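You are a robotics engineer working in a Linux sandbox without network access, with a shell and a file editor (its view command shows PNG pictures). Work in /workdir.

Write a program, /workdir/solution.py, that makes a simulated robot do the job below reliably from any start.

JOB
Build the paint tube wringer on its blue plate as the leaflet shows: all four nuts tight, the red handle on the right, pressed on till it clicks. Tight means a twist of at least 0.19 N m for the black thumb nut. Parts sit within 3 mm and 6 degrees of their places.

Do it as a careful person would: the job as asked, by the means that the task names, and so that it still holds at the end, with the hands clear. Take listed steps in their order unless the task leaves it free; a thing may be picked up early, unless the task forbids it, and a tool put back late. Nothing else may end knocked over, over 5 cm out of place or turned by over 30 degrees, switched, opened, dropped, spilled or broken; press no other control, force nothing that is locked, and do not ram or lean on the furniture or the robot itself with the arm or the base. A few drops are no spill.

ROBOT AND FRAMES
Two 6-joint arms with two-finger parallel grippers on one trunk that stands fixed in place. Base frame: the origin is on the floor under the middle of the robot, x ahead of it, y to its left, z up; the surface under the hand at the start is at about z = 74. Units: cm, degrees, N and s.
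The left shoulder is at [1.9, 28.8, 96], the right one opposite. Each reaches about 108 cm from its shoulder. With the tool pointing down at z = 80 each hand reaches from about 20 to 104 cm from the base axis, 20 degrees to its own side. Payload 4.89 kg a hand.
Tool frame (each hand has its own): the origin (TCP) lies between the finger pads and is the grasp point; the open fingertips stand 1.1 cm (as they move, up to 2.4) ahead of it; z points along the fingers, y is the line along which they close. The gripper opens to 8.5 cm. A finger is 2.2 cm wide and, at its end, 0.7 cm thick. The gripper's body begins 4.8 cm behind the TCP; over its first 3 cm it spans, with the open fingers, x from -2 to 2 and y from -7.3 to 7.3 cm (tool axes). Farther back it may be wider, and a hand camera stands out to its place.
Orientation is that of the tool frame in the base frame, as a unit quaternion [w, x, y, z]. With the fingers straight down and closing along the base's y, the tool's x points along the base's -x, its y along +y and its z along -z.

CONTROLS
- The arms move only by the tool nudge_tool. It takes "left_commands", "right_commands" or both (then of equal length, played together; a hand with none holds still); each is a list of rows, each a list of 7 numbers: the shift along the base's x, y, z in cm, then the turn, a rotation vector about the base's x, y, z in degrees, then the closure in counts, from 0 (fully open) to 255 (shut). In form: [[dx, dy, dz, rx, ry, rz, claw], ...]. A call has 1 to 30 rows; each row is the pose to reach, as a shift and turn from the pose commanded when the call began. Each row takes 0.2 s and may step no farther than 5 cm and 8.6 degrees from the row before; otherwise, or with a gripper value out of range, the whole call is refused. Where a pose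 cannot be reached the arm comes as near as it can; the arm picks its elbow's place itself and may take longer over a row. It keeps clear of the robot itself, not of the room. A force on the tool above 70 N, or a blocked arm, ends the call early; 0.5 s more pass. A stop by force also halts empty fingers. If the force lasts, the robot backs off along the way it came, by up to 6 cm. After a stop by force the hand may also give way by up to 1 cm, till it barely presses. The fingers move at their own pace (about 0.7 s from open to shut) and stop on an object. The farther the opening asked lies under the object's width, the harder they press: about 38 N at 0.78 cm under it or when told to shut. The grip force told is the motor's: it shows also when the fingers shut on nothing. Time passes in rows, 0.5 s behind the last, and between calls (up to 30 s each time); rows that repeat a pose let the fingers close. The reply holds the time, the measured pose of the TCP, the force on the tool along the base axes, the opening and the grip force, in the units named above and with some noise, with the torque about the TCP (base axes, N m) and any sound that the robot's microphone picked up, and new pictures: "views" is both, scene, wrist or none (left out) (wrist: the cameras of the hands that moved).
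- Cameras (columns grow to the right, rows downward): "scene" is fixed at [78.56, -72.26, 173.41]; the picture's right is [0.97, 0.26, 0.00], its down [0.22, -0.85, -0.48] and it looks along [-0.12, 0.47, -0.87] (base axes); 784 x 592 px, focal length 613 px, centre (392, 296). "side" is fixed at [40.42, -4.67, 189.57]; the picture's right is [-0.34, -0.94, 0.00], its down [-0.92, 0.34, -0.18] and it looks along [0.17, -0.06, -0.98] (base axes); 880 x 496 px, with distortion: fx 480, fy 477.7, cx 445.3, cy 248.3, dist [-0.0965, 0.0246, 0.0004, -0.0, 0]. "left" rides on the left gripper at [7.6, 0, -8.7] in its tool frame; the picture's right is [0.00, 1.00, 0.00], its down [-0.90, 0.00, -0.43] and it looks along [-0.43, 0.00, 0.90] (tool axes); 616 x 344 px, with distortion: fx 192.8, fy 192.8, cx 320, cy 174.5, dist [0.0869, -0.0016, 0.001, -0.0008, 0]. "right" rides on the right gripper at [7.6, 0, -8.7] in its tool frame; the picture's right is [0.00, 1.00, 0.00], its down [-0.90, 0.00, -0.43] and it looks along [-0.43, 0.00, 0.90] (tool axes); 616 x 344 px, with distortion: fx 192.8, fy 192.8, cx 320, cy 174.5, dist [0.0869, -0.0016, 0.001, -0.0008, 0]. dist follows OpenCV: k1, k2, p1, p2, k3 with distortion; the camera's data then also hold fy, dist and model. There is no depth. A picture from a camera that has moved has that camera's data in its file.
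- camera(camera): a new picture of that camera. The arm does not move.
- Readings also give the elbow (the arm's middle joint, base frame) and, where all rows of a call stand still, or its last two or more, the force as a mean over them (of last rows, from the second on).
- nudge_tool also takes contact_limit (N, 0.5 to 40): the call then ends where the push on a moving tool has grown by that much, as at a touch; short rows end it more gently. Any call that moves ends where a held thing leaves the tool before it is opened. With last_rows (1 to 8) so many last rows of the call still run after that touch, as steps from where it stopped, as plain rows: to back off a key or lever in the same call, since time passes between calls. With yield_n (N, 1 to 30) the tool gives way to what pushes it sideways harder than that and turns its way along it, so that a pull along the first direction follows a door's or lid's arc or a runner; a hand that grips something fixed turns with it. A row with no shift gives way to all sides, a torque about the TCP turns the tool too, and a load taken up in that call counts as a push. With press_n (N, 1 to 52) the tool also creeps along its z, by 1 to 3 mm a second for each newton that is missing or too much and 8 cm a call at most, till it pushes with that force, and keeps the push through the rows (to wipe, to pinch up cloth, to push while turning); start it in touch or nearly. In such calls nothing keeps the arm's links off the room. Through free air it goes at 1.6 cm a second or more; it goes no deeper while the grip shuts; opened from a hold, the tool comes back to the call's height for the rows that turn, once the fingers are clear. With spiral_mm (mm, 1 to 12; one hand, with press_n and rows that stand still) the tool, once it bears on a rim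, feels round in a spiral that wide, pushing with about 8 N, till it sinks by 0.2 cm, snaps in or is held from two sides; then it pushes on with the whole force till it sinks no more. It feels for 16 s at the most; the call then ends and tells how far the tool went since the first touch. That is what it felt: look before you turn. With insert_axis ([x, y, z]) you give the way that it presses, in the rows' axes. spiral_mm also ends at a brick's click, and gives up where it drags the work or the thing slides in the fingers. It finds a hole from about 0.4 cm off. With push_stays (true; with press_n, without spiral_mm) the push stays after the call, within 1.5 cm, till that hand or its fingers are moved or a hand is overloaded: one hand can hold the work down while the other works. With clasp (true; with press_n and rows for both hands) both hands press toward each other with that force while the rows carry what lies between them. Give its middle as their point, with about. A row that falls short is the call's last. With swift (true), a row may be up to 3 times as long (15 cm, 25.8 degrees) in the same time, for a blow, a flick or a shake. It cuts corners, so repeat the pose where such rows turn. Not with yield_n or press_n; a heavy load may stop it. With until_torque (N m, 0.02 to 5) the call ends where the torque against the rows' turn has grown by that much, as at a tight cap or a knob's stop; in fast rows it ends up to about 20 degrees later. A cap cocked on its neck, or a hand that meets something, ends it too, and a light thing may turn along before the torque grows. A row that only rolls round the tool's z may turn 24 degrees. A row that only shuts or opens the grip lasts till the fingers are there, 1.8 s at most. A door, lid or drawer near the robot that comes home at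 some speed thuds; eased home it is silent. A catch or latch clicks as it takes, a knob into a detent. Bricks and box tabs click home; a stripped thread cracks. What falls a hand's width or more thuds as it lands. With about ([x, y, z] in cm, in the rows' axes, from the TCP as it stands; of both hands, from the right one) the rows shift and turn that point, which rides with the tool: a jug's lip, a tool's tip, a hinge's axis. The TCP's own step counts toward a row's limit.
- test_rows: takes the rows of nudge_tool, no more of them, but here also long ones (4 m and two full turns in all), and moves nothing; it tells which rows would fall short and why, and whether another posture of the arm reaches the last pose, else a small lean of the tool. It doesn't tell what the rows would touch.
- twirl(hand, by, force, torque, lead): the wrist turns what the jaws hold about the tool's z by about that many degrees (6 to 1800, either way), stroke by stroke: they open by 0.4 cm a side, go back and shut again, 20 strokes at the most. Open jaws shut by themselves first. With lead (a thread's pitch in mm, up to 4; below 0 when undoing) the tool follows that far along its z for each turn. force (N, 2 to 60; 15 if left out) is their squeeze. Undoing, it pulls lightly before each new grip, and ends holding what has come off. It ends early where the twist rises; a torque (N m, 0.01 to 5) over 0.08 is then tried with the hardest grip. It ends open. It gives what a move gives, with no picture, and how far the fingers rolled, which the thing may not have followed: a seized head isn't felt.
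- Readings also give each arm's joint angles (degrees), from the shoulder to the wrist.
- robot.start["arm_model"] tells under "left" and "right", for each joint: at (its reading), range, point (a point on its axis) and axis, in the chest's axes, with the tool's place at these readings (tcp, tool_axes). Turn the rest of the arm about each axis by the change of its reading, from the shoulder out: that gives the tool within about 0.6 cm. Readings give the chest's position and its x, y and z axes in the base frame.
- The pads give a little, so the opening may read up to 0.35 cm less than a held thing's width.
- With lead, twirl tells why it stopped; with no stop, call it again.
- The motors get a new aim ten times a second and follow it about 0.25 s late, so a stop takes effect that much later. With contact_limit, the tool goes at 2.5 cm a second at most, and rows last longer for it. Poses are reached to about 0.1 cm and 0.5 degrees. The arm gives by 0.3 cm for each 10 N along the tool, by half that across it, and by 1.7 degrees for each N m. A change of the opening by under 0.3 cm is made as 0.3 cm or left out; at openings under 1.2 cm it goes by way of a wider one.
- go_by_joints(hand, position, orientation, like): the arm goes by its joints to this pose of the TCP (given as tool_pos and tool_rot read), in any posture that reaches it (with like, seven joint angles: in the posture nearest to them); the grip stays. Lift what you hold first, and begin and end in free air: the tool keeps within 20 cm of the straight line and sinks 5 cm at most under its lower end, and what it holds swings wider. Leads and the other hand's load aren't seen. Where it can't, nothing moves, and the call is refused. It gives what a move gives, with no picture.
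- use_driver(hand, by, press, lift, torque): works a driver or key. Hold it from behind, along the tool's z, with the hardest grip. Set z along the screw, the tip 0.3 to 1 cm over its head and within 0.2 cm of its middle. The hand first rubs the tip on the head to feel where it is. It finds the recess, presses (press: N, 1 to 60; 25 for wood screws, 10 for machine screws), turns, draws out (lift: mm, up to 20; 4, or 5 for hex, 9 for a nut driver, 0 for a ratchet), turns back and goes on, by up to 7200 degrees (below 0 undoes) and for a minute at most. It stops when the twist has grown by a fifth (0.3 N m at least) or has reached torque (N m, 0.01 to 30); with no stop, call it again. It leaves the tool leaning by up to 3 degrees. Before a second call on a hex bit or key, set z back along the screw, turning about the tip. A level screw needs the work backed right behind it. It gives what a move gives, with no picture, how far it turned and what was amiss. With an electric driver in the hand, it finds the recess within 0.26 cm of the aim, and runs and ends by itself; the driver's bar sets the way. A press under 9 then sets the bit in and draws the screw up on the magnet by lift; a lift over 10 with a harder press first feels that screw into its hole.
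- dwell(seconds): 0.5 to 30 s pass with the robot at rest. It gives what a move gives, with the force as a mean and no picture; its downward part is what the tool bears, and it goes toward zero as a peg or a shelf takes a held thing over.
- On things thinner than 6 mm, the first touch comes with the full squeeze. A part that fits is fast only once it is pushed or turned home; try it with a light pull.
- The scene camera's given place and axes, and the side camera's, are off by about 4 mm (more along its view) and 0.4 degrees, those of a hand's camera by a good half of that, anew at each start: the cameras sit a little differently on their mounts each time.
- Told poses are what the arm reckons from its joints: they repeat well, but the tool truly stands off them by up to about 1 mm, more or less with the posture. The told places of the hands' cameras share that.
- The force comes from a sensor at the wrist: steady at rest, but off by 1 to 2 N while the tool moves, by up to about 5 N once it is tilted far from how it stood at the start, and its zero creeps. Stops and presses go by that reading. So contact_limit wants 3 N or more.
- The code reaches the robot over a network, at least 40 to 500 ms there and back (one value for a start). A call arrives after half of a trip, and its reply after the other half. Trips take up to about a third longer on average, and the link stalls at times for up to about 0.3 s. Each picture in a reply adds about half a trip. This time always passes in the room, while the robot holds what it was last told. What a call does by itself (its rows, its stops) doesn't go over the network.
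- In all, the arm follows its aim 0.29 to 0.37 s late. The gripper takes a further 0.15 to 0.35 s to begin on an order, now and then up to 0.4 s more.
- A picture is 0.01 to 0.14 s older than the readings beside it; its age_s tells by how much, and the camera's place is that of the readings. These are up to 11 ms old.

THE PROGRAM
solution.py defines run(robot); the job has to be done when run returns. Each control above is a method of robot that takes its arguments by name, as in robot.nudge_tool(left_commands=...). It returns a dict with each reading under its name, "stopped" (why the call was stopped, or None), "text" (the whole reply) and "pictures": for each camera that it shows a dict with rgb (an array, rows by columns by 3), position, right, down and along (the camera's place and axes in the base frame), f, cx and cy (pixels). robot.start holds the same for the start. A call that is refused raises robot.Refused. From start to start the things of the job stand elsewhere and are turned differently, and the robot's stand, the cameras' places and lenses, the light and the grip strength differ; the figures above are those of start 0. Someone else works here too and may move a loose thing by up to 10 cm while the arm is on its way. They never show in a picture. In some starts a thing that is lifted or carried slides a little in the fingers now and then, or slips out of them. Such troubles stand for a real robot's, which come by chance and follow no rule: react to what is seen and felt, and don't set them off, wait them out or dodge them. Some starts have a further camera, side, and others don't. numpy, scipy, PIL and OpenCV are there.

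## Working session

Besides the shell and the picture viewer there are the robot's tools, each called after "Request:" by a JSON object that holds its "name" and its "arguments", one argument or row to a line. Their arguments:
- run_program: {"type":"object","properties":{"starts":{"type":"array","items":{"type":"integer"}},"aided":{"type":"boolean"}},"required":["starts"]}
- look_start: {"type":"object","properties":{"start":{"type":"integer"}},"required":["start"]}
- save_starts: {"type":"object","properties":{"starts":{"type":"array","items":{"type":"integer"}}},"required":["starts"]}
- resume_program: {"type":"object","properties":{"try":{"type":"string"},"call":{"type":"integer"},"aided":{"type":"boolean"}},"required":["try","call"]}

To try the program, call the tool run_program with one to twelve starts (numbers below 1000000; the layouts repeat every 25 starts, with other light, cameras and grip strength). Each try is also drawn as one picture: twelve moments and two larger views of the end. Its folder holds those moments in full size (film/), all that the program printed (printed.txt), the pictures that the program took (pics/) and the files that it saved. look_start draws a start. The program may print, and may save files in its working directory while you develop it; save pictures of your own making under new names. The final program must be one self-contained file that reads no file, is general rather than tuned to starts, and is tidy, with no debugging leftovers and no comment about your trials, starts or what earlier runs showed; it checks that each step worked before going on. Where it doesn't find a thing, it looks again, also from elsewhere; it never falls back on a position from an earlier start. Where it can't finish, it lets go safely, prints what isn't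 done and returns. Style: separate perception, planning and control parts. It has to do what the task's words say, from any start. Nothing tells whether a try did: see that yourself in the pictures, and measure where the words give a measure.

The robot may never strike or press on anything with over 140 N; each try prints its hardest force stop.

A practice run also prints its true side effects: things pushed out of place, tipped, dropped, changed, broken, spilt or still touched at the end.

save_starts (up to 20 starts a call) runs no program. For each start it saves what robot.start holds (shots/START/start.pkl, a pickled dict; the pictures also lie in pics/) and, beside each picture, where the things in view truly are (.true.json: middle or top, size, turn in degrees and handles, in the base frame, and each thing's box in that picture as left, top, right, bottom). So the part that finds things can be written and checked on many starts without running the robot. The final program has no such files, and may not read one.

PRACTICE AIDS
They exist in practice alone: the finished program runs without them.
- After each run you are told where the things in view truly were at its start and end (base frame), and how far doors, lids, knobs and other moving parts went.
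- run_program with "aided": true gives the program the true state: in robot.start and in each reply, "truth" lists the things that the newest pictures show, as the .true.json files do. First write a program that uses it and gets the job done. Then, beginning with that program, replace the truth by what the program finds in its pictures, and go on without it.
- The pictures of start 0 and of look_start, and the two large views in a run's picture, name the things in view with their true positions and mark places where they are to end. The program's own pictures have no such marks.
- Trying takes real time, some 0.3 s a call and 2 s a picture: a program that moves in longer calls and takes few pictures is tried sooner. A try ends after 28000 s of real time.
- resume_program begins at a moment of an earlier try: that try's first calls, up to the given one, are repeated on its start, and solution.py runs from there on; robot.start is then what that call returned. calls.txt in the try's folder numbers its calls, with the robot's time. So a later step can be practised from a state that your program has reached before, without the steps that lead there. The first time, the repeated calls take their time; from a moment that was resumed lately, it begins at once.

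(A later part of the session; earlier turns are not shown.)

View /workdir/v/a.png

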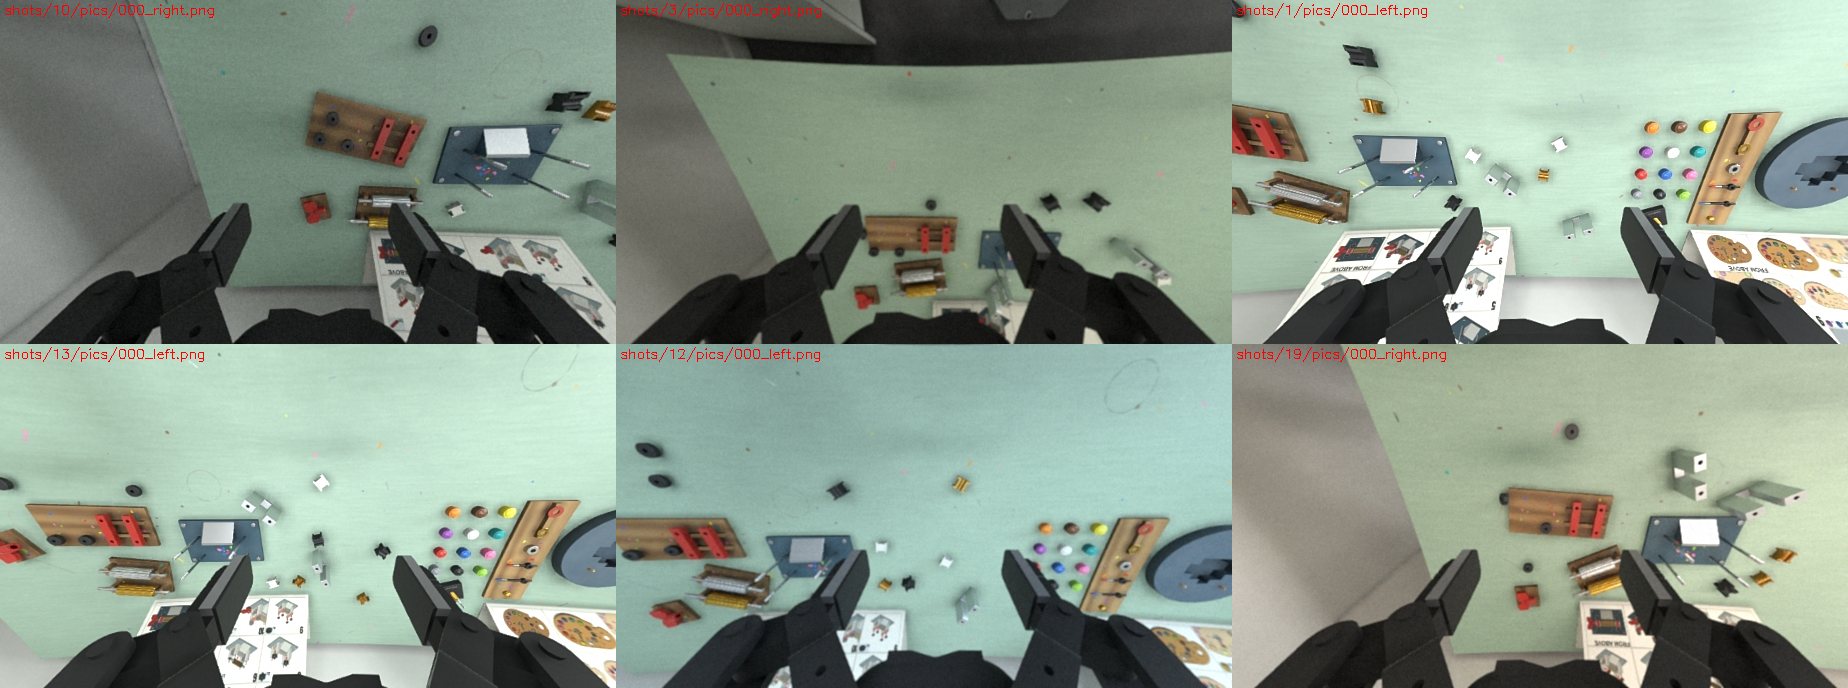

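```bash
cd /workdir && ls -la . src dev v | head -100 && cat src/a_geometry.py
```

```text
.:
total 48
drwxr-xr-x  9 agent agent 4096 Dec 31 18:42 .
drwxr-xr-x 22 root  root  4096 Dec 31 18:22 ..
drwxr-xr-x  2 agent agent 4096 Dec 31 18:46 dev
drwxr-xr-x  2 agent agent 4096 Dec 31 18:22 pics
drwxr-xr-x  4 agent agent 4096 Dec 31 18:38 runs
drwxr-xr-x 27 agent agent 4096 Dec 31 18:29 shots
-rw-r--r--  1 agent agent 4504 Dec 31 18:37 solution.py
drwxr-xr-x  2 agent agent 4096 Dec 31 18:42 src
drwxr-xr-x  3 agent agent 4096 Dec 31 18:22 start0
drwxr-xr-x  2 agent agent 4096 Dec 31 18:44 v

dev:
total 48
drwxr-xr-x 2 agent agent 4096 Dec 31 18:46 .
drwxr-xr-x 9 agent agent 4096 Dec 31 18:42 ..
-rw-r--r-- 1 agent agent 1738 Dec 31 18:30 cam.py
-rw-r--r-- 1 agent agent 2113 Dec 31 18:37 ctl.py
-rw-r--r-- 1 agent agent 1024 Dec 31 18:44 fit2.py
-rw-r--r-- 1 agent agent 1063 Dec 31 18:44 fit3.py
-rw-r--r-- 1 agent agent 2925 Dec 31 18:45 fit4.py
-rw-r--r-- 1 agent agent 2064 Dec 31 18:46 fit5.py
-rw-r--r-- 1 agent agent 1336 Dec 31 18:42 fitplate.py
-rw-r--r-- 1 agent agent  797 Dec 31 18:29 mont.py
-rw-r--r-- 1 agent agent 4826 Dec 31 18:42 vis0.py

src:
total 16
drwxr-xr-x 2 agent agent 4096 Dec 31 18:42 .
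drwxr-xr-x 9 agent agent 4096 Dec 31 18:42 ..
-rw-r--r-- 1 agent agent 6336 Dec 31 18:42 a_geometry.py

v:
total 7424
drwxr-xr-x 2 agent agent    4096 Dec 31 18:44 .
drwxr-xr-x 9 agent agent    4096 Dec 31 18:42 ..
-rw-r--r-- 1 agent agent 1851945 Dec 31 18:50 a.png
-rw-r--r-- 1 agent agent 1419750 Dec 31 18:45 b.png
-rw-r--r-- 1 agent agent 2523059 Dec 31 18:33 leaf.png
-rw-r--r-- 1 agent agent  882387 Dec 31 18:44 left.png
-rw-r--r-- 1 agent agent  905717 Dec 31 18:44 right.png
import itertools
from dataclasses import dataclass, field

import cv2
import numpy as np
from scipy.spatial import ConvexHull
from scipy.spatial.transform import Rotation


# ======================================================================================
# Geometry (cm, degrees; a pose is a 4 x 4 matrix)
# ======================================================================================

X, Y, Z = np.eye(3)


def pose(position=(0, 0, 0), rotation=np.eye(3)):
    matrix = np.eye(4)
    matrix[:3, :3], matrix[:3, 3] = rotation, position
    return matrix


def turn(vector):
    """Rotation matrix of a rotation vector in degrees."""
    return cv2.Rodrigues(np.radians(np.asarray(vector, float)))[0]


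def turn_vector(rotation):
    return Rotation.from_matrix(rotation).as_rotvec(degrees=True)


def inverse(matrix):
    return pose(-matrix[:3, :3].T @ matrix[:3, 3], matrix[:3, :3].T)


def apply(matrix, points):
    return np.asarray(points, float) @ matrix[:3, :3].T + matrix[:3, 3]


def shifted(matrix, shift):
    return pose(matrix[:3, 3] + shift, matrix[:3, :3])


def nudged(matrix, step):
    """The pose shifted by step[:3] and turned about its own origin by step[3:]."""
    return pose(matrix[:3, 3] + step[:3], turn(step[3:]) @ matrix[:3, :3])


def unit(vectors):
    vectors = np.asarray(vectors, float)
    return vectors / (np.linalg.norm(vectors, axis=-1, keepdims=True) + 1e-12)


def angle_between(a, b):
    return np.degrees(np.arccos(np.clip(unit(a) @ unit(b), -1, 1)))


def heading(direction):
    return np.degrees(np.arctan2(direction[1], direction[0]))


def wrapped(angle, period=360):
    return (angle + period / 2) % period - period / 2


def box(x, y, z):
    """Corners of a box; a number stands for a range centred on zero."""
    ranges = [(-r / 2, r / 2) if np.isscalar(r) else r for r in (x, y, z)]
    return np.array(list(itertools.product(*ranges)), float)


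def prism(outline, axis, low, high):
    """Corners of a convex outline drawn out along an axis (0, 1 or 2)."""
    return np.vstack([np.insert(np.array(outline, float), axis, level, 1) for level in (low, high)])


def circle(radius, centre=(0, 0), sides=24):
    angles = np.arange(sides) * 2 * np.pi / sides
    return radius * np.c_[np.cos(angles), np.sin(angles)] + centre


def cylinder(radius, axis, low, high, centre=(0, 0), sides=24):
    return prism(circle(radius, centre, sides), axis, low, high)


class Solid:
    """A union of convex pieces, with points sampled along the edges that a picture shows.

    holes are (centre, normal, radius) of circles that lie in the solid's faces.
    """

    SPACING = 0.14
    SHARP = np.cos(np.radians(35))

    def __init__(self, pieces, holes=(), spacing=SPACING):
        self.pieces = [np.asarray(piece, float) for piece in pieces]
        self.holes = [(np.array(c, float), np.array(n, float), r) for c, n, r in holes]
        hulls = [ConvexHull(piece) for piece in self.pieces]
        self.planes = [np.unique(hull.equations.round(7), axis=0) for hull in hulls]
        self.corners = np.vstack(self.pieces)
        samples = np.vstack([self._edge_samples(hull, spacing) for hull in hulls])
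        samples = samples[self._is_real_edge(samples)]
        samples = np.vstack([samples] + [self._hole_samples(*hole) for hole in self.holes])
        self.points, self.tangents, self.left, self.right = np.split(samples[:, :12], 4, axis=1)
        self.sharp = samples[:, 12] > 0

    def _edge_samples(self, hull, spacing):
        samples = []
        for face, neighbours in enumerate(hull.neighbors):
            for corner, other in enumerate(neighbours):
                left, right = hull.equations[[face, other], :3]
                if other < face or left @ right > 0.9999:
                    continue
                a, b = hull.points[np.delete(hull.simplices[face], corner)]
                count = max(1, round(np.linalg.norm(b - a) / spacing))
                for share in (np.arange(count) + 0.5) / count:
                    samples.append([*(a + share * (b - a)), *unit(b - a), *left, *right,
                                    left @ right < self.SHARP])
        return np.array(samples)

    def _is_real_edge(self, samples):
        """False where an edge is buried in another piece or runs through a flat face."""
        angles = (np.arange(24) + 0.5) * np.pi / 12
        u, v = samples[:, 6:9], np.cross(samples[:, 3:6], samples[:, 6:9])
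        ring = samples[:, None, :3] + 0.01 * (
            np.cos(angles)[:, None] * u[:, None] + np.sin(angles)[:, None] * v[:, None])
        filled = (self.distance(ring) < 0).sum(1)
        return np.where(samples[:, 12] > 0, (abs(filled - 12) > 1) & (filled < 22), filled <= 12)

    @staticmethod
    def _hole_samples(centre, normal, radius):
        u = unit(np.cross(normal, (0.3, 0.5, 0.7)))
        spokes = circle(1, sides=20) @ np.array([u, np.cross(normal, u)])
        normals = np.tile(normal, (len(spokes), 1))
        return np.c_[centre + radius * spokes, np.cross(normal, spokes), normals, normals,
                     np.ones(len(spokes))]

    def distance(self, points):
        """A lower bound of the distance to the solid; negative inside it."""
        return np.min([(points @ p[:, :3].T + p[:, 3]).max(-1) for p in self.planes], axis=0)

    def hides(self, points, eye, depth=0.012):
        """Which of the points the solid hides from the eye (all in the solid's frame)."""
        hidden = np.zeros(len(points), bool)
        for planes in self.planes:
            start = points @ planes[:, :3].T + planes[:, 3] + depth
            slope = (eye - points) @ planes[:, :3].T
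            crossing = -start / np.where(abs(slope) < 1e-9, 1e-9, slope)
            enter = np.where(slope <= -1e-9, crossing, 0).max(1)
            leave = np.where(slope > -1e-9, crossing, 1).min(1)
            hidden |= np.maximum(enter, 0) < np.minimum(leave, 1)
        return hidden

    def visible_edges(self, eye):
        """Indices of the edge samples seen from the eye."""
        sight = unit(eye - self.points)
        left, right = (sight * self.left).sum(1), (sight * self.right).sum(1)
        facing = np.where(self.sharp, np.maximum(left, right) > 0.03, left * right < 0)
        index = np.flatnonzero(facing)
        return index[~self.hides(self.points[index], eye)]
```

```bash
cd /workdir && cat solution.py && cat dev/cam.py dev/mont.py dev/ctl.py dev/vis0.py
```

```text
import numpy as np
from scipy.spatial.transform import Rotation as Rot
def qR(q): return Rot.from_quat([q[1],q[2],q[3],q[0]]).as_matrix()
DOWN=np.diag([-1.,1,-1])
def rz(a): return Rot.from_euler('z',a,degrees=True).as_matrix()
def ry(a): return Rot.from_euler('y',a,degrees=True).as_matrix()
def rx(a): return Rot.from_euler('x',a,degrees=True).as_matrix()
class Arm:
    def __init__(s,robot,side):
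        s.r=robot; s.side=side; st=robot.start; s.last=st
        s.p=np.array(st[side+'_tool_pos'],float); s.R=qR(st[side+'_tool_rot']); s.claw=0
    def go(s,p=None,R=None,claw=None,step=4.5,astep=8,hold=0,**kw):
        p=s.p if p is None else np.array(p,float); R=s.R if R is None else R
        if claw is not None: s.claw=claw
        while True:
            d=p-s.p; rv=Rot.from_matrix(R@s.R.T).as_rotvec(degrees=True)
            n=max(1,int(np.ceil(max(np.linalg.norm(d)/step,np.linalg.norm(rv)/astep))))
            m=min(n,30-hold)
            rows=[[*(d*k/n),*(rv*k/n),s.claw] for k in range(1,m+1)]
            if m==n: rows+= [rows[-1]]*hold
            k2=dict(kw)
            if m<n: k2.pop('views',None)
            o=s.r.nudge_tool(**{s.side+'_commands':[[float(x) for x in r[:6]]+[int(r[6])] for r in rows]},**k2)
            s.last=o
            if o['stopped']:
                s.p=np.array(o[s.side+'_tool_pos'],float); s.R=qR(o[s.side+'_tool_rot']); print('STOP',o['stopped']); return o
            if 'short' in o['text']: print(o['text'][:600])
            s.p=s.p+d*m/n; s.R=Rot.from_rotvec(rv*m/n,degrees=True).as_matrix()@s.R
            q=np.array(o[s.side+'_tool_pos'],float)
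            if np.linalg.norm(q-s.p)>0.8: print('RESYNC',q-s.p,o['text'][:300],o['text'][-300:]); s.p=q; s.R=qR(o[s.side+'_tool_rot']); return o
            if m==n: return o
    def show(s,tag=''):
        o=s.last; h=s.side
        print(tag,o['time'],'cmd',s.p.round(2),'err',(np.array(o[h+'_tool_pos'])-s.p).round(2),Rot.from_matrix(qR(o[h+'_tool_rot'])@s.R.T).as_rotvec(degrees=True).round(2),'F',o[h+'_ft_force'],'T',o[h+'_ft_torque'],'open',o[h+'_opening'],o[h+'_grasp_force'],o[h+'_joint angles'])
import time,pickle
def run(robot):
    L=Arm(robot,'left'); A=Arm(robot,'right')
    log=[]
    def shot(A,p,R,tag,claw=None):
        A.go(p,R,views='wrist',hold=2,claw=claw); o=A.last
        log.append((tag,A.side,o['pictures'][A.side],o[A.side+'_tool_pos'],o[A.side+'_tool_rot'],o[A.side+'_opening'],o[A.side+'_joint angles']))
        A.show(tag)
    L.go([55,45,110])
    A.go([72,-14,100],DOWN); A.show()
    for k in range(3):
        A.last=robot.dwell(seconds=0.5); A.show('dwell')
    for d in [0.03,0.03,0.03,0.03,-0.03,-0.03,-0.03,-0.03,0.1,-0.1]:
        A.go(A.p+[d,d,d]); A.show('small')
    for yaw in [0,-60,-120,-90,60,120,90]:
        shot(A,[73,-14,88],rz(yaw)@DOWN,'plate')
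    for p in [(78,-14,86),(75,-9,85.5),(75,-19,85.5),(75,-14,96)]:
        shot(A,p,DOWN,'plate')
    shot(A,[70,-14,86],ry(-35)@DOWN,'plate')
    for c in [0,50,100,150,180,210,255,0]:
        A.go(claw=c,hold=5); shot(A,[55,-15,88],DOWN,'fingers')
    A.go([60,-15,92])
    for yaw in [0,45,-45,90,-90]:
        shot(A,[85,-13.3,86],rz(yaw)@DOWN,'cheek')
    A.go([80,-20,92],DOWN)
    for yaw in [0,-24,-110,66]:
        shot(A,[82.5,-33,83],rz(yaw)@DOWN,'rollers')
    A.go([85,-40,84],DOWN); shot(A,[88,-41,81],DOWN,'rollers')
    for yaw in [0,-70,70]:
        shot(A,[90.5,-51,80],rz(yaw)@DOWN,'handle')
    shot(A,[86,-51,82],rx(-30)@rz(-90)@DOWN,'handle')
    shot(A,[90,-50,81],rz(-70)@ry(-35)@DOWN,'handle')
    A.go([80,-45,88],DOWN)
    for yaw in [0,-90,90]:
        shot(A,[68,-34.4,80],rz(yaw)@DOWN,'bars')
    A.go([60,-38,82],DOWN)
    shot(A,[56.1,-37.7,77],DOWN,'nut'); shot(A,[60,-37.7,78],DOWN,'nut');shot(A,[56.1,-37.7,78],ry(-35)@DOWN,'nut')
    A.go([56,-20,84],DOWN)
    for yaw in [48,-42]:
        shot(A,[56.1,-9,78],rz(yaw)@DOWN,'bronze')
    shot(A,[56.1,-9,79],rz(48)@ry(-35)@DOWN,'bronze')
    A.go([56,-9,84],DOWN)
    for yaw in [-43,47]:
        shot(A,[50.9,4.7,78],rz(yaw)@DOWN,'white')
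    shot(A,[50.9,4.7,79],rz(-43)@ry(-35)@DOWN,'white')
    A.go([56,10,88],DOWN); A.go([76.6,9.9,88])
    for yaw in [41,-49]:
        shot(A,[76.6,9.9,80],rz(yaw)@DOWN,'black')
    shot(A,[76.6,9.9,80],rz(41)@ry(-30)@DOWN,'black')
    A.go([70,0,100],DOWN); A.go([55,-50,105])
    L.go([73,-14,100],DOWN)
    for yaw in [0,-60,-120,60,120]:
        shot(L,[73,-14,88],rz(yaw)@DOWN,'plate')
    shot(L,[75,-14,96],DOWN,'plate')
    pickle.dump(log,open('log.pkl','wb'))
import numpy as np, cv2, json, pickle
class Cam:
    def __init__(s,p):
        s.rgb=p.get('rgb'); s.pos=np.array(p['position'],float)
        R=np.array([p['right'],p['down'],p['along']],float)
        u,_,vt=np.linalg.svd(R); s.R=u@vt
        s.f=p['f']; s.fy=p.get('fy',p['f']); s.cx=p['cx']; s.cy=p['cy']
        s.d=np.array(p.get('dist',[0]*5),float)
    def proj(s,P):
        P=np.asarray(P,float); q=(P-s.pos)@s.R.T
        z=np.maximum(q[...,2],1e-3); x=q[...,0]/z; y=q[...,1]/z
        r2=x*x+y*y; k1,k2,p1,p2,k3=s.d
        g=1+r2*(k1+r2*(k2+r2*k3))
        xd=x*g+2*p1*x*y+p2*(r2+2*x*x); yd=y*g+p1*(r2+2*y*y)+2*p2*x*y
        uv=np.stack([s.f*xd+s.cx,s.fy*yd+s.cy],-1)
        uv[(r2>6)|(q[...,2]<0.1)]=-1000
        return uv
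    def ray(s,uv):
        uv=np.asarray(uv,float)
        xd=(uv[...,0]-s.cx)/s.f; yd=(uv[...,1]-s.cy)/s.fy; x=xd.copy(); y=yd.copy()
        k1,k2,p1,p2,k3=s.d
        for _ in range(30):
            r2=x*x+y*y; g=1+r2*(k1+r2*(k2+r2*k3))
            x=(xd-2*p1*x*y-p2*(r2+2*x*x))/g; y=(yd-p1*(r2+2*y*y)-2*p2*x*y)/g
        d=np.stack([x,y,np.ones_like(x)],-1)@s.R
        return d/np.linalg.norm(d,axis=-1,keepdims=True)
    def hit(s,uv,z):
        d=s.ray(uv); t=(z-s.pos[2])/d[...,2]
        return s.pos+d*t[...,None]
    def ortho(s,x0,x1,y0,y1,z,res):
        xs=np.arange(x1,x0,-res); ys=np.arange(y1,y0,-res)
        X,Y=np.meshgrid(xs,ys,indexing='ij')
        uv=s.proj(np.stack([X,Y,np.full_like(X,z)],-1)).astype(np.float32)
        return cv2.remap(s.rgb,uv[...,0],uv[...,1],cv2.INTER_CUBIC)
def load(png):
    p=json.load(open(png[:-4]+'.json')); p['rgb']=cv2.imread(png)[...,::-1].copy()
    return Cam(p)
def save(path,rgb): cv2.imwrite(path,np.ascontiguousarray(rgb[...,::-1]))
import sys, cv2, numpy as np
def mont(files, out, cols=2, scale=1.0, labels=None):
    ims=[cv2.imread(f) if isinstance(f,str) else f for f in files]
    ims=[cv2.resize(i,None,fx=scale,fy=scale,interpolation=cv2.INTER_CUBIC if scale>1 else cv2.INTER_AREA) for i in ims]
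    h=max(i.shape[0] for i in ims); w=max(i.shape[1] for i in ims)
    rows=(len(ims)+cols-1)//cols
    M=np.zeros((rows*h,cols*w,3),np.uint8)
    for k,i in enumerate(ims):
        M[k//cols*h:k//cols*h+i.shape[0],k%cols*w:k%cols*w+i.shape[1]]=i
        l = labels[k] if labels else (files[k][-28:] if isinstance(files[k],str) else '')
        cv2.putText(M,l,(k%cols*w+4,k//cols*h+14),0,0.45,(0,0,255),1)
    cv2.imwrite(out,M)
if __name__=='__main__':
    mont(sys.argv[4:],sys.argv[1],int(sys.argv[2]),float(sys.argv[3]))
import numpy as np
from scipy.spatial.transform import Rotation as Rot
def qR(q): return Rot.from_quat([q[1],q[2],q[3],q[0]]).as_matrix()
DOWN=np.diag([-1.,1,-1])
def rz(a): return Rot.from_euler('z',a,degrees=True).as_matrix()
def ry(a): return Rot.from_euler('y',a,degrees=True).as_matrix()
def rx(a): return Rot.from_euler('x',a,degrees=True).as_matrix()
class Arm:
    def __init__(s,robot,side):
        s.r=robot; s.side=side; st=robot.start; s.last=st
        s.p=np.array(st[side+'_tool_pos'],float); s.R=qR(st[side+'_tool_rot']); s.claw=0
    def go(s,p=None,R=None,claw=None,step=4.5,astep=8,hold=0,**kw):
        p=s.p if p is None else np.array(p,float); R=s.R if R is None else R
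        if claw is not None: s.claw=claw
        while True:
            d=p-s.p; rv=Rot.from_matrix(R@s.R.T).as_rotvec(degrees=True)
            n=max(1,int(np.ceil(max(np.linalg.norm(d)/step,np.linalg.norm(rv)/astep))))
            m=min(n,30-hold)
            rows=[[*(d*k/n),*(rv*k/n),s.claw] for k in range(1,m+1)]
            if m==n: rows+= [rows[-1]]*hold
            k2=dict(kw)
            if m<n: k2.pop('views',None)
            o=s.r.nudge_tool(**{s.side+'_commands':[[float(x) for x in r[:6]]+[int(r[6])] for r in rows]},**k2)
            s.last=o
            if o['stopped']:
                s.p=np.array(o[s.side+'_tool_pos'],float); s.R=qR(o[s.side+'_tool_rot']); print('STOP',o['stopped']); return o
            if 'short' in o['text']: print(o['text'][:600])
            s.p=s.p+d*m/n; s.R=Rot.from_rotvec(rv*m/n,degrees=True).as_matrix()@s.R
            q=np.array(o[s.side+'_tool_pos'],float)
            if np.linalg.norm(q-s.p)>0.8: print('RESYNC',q-s.p,o['text'][:300],o['text'][-300:]); s.p=q; s.R=qR(o[s.side+'_tool_rot']); return o
            if m==n: return o
    def show(s,tag=''):
        o=s.last; h=s.side
        print(tag,o['time'],'cmd',s.p.round(2),'err',(np.array(o[h+'_tool_pos'])-s.p).round(2),Rot.from_matrix(qR(o[h+'_tool_rot'])@s.R.T).as_rotvec(degrees=True).round(2),'F',o[h+'_ft_force'],'T',o[h+'_ft_torque'],'open',o[h+'_opening'],o[h+'_grasp_force'],o[h+'_joint angles'])
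import sys,pickle; sys.path.insert(0,'/workdir/src'); sys.path.insert(0,'/workdir/dev')
from a_geometry import *
from cam import Cam,save
from mont import mont
from scipy.optimize import least_squares
def qR(q): return Rotation.from_quat([q[1],q[2],q[3],q[0]]).as_matrix()
class V(Cam):
    def __init__(s,l):
        Cam.__init__(s,l[2]); s.side=l[1]; s.tool=pose(l[3],qR(l[4])); s.open=l[5]
        s.told=pose(s.pos,s.R.T); s.img=cv2.GaussianBlur(s.rgb.astype(np.float32),(0,0),0.6); s.f0=s.f; s.c0=(s.cx,s.cy)
    def corr(s,d,intr=(0,0,0)):
        T=s.told@pose(d[:3],turn(d[3:])); s.pos=T[:3,3]; s.R=T[:3,:3].T
        s.f=s.fy=s.f0+intr[0]; s.cx=s.c0[0]+intr[1]; s.cy=s.c0[1]+intr[2]
def match(v,P,T,reach):
    uv=v.proj(P); t=unit(v.proj(P+0.01*T)-uv); n=np.c_[-t[:,1],t[:,0]]
    st=np.arange(-reach-1,reach+1.01,0.5)
    prof=0
    for k in (-1,0,1):
        g=(uv[:,None]+st[None,:,None]*n[:,None]+k*t[:,None]).astype(np.float32)
        prof=prof+cv2.remap(v.img,g[...,0],g[...,1],cv2.INTER_CUBIC)/3
    G=np.linalg.norm(prof[:,2:]-prof[:,:-2],axis=-1); s=st[1:-1]
    pk=(G[:,1:-1]>=G[:,:-2])&(G[:,1:-1]>G[:,2:])
    sc=np.where(pk,np.sqrt(G[:,1:-1])*np.exp(-0.5*(s[1:-1]/(reach*0.8))**2),0)
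    j=sc.argmax(1)+1; i=np.arange(len(P))
    a,b,c=G[i,j-1],G[i,j],G[i,j+1]
    off=s[j]+0.25*(a-c)/np.minimum(a-2*b+c,-1e-6)
    h,w=v.img.shape[:2]
    ok=(sc.max(1)>0)&(b>5)&(uv[:,0]>3)&(uv[:,0]<w-4)&(uv[:,1]>3)&(uv[:,1]<h-4)
    return uv+off[:,None]*n,n,ok,np.minimum(b/25,1)
def draw(v,items,k=4,crop=None,pad=15):
    us=[]
    for S,T in items:
        i=S.visible_edges(apply(inverse(T),v.pos)); us.append(v.proj(apply(T,S.points[i])))
    u=np.vstack(us); u=u[(u[:,0]>0)&(u[:,1]>0)&(u[:,0]<616)&(u[:,1]<344)]
    if crop is None: crop=[*np.maximum(u.min(0)-pad,0).astype(int),*(u.max(0)+pad).astype(int)]
    im=cv2.resize(v.rgb[crop[1]:crop[3],crop[0]:crop[2],::-1],None,fx=k,fy=k,interpolation=cv2.INTER_CUBIC)
    for p in u: cv2.circle(im,tuple(np.round(((p-crop[:2]+.5)*k-.5)*16).astype(int)),14,(255,0,255),-1,cv2.LINE_AA,4)
    return im
def tri(cs,uvs):
    A=np.zeros((3,3));B=np.zeros(3)
    for c,u in zip(cs,uvs):
        d=c.ray(u); M=np.eye(3)-np.outer(d,d); A+=M;B+=M@c.pos
    return np.linalg.solve(A,B)
log=pickle.load(open('/workdir/runs/004_start0/log.pkl','rb'))
VS=[V(l) for l in log]
np.set_printoptions(precision=3,suppress=True,linewidth=150)
MOUNT=pose([7.58,0,-8.74],turn([0,-25.5,0])@turn([0,0,90]))
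for v in VS:
    v.tool=pose(v.tool[:3,3],v.told[:3,:3]@MOUNT[:3,:3].T); v.told0=v.told; v.told=v.tool@MOUNT; v.corr(np.zeros(6))
def fmask(v,uv):
    m=(uv[:,1]<200)|((abs(uv[:,0]-323)<60)&(uv[:,1]<315))
    return m
def bundle(views,model,p0,free,reaches=(5,3,2,1.5,1.5),cam=None,freecam=False,intr=False,mask=fmask,prior=None):
    """model(p)->(Solid,T).  Jacobians by finite differences using fixed sample topology via local linear maps"""
    p=dict(p0); cam=np.zeros(9) if cam is None else np.array(cam,float)
    for reach in reaches:
        S,T=model(p)
        # sample motion per param: use nearest-sample displacement along corners (barycentric via hull pieces)
        mov=[]
        for k in free:
            q=dict(p); q[k]+=1e-3; S2,T2=model(q)
            A=apply(T,S.points); B=apply(T2,S2.points)
            from scipy.spatial import cKDTree
            d,j=cKDTree(np.c_[B,abs(S2.tangents)]).query(np.c_[A,abs(S.tangents)])
            D=(B[j]-A); tt=S.tangents@T[:3,:3].T; D-=tt*(D*tt).sum(1,keepdims=True); D[np.linalg.norm(D,axis=1)>5e-3]=0
            mov.append(D/1e-3)
        data=[]
        for v in views:
            v.corr(cam[:6],cam[6:]); Tv=T if not getattr(model,'intool',0) else v.tool@T
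            i=S.visible_edges(apply(inverse(Tv),v.pos)); P=apply(Tv,S.points[i])
            uv,n,ok,w=match(v,P,S.tangents[i]@Tv[:3,:3].T,reach); ok&=mask(v,uv)
            Rv=np.eye(3) if Tv is T else v.tool[:3,:3]
            data.append((v,P[ok],np.array([m[i][ok]@Rv.T for m in mov]).reshape(len(free),ok.sum(),3),uv[ok],n[ok],w[ok]))
        nf=len(free); nc=(9 if intr else 6) if freecam else 0
        def res(x,split=False):
            c=cam.copy(); c[:nc]+=x[nf:]; out=[]
            for v,P,M,uv,n,w in data:
                v.corr(c[:6],c[6:]); out.append(((v.proj(P+np.tensordot(x[:nf],M,1))-uv)*n).sum(1)*(w if not split else 1))
            if split: return out
            return np.concatenate(out+[x*1.0])
        r=least_squares(res,np.zeros(nf+nc),loss='cauchy',f_scale=reach*0.2,max_nfev=15)
        for k,d in zip(free,r.x): p[k]+=d
        o=res(r.x,True); cam[:nc]+=r.x[nf:]
    print('mad',np.array([np.median(abs(x)) if len(x) else -1 for x in o]),'cost',round(r.cost,2),sum(map(len,o)))
    for v in views: v.corr(cam[:6],cam[6:])
    print({k:round(float(x),3) for k,x in p.items()},cam if freecam else '')
    return p,cam
```

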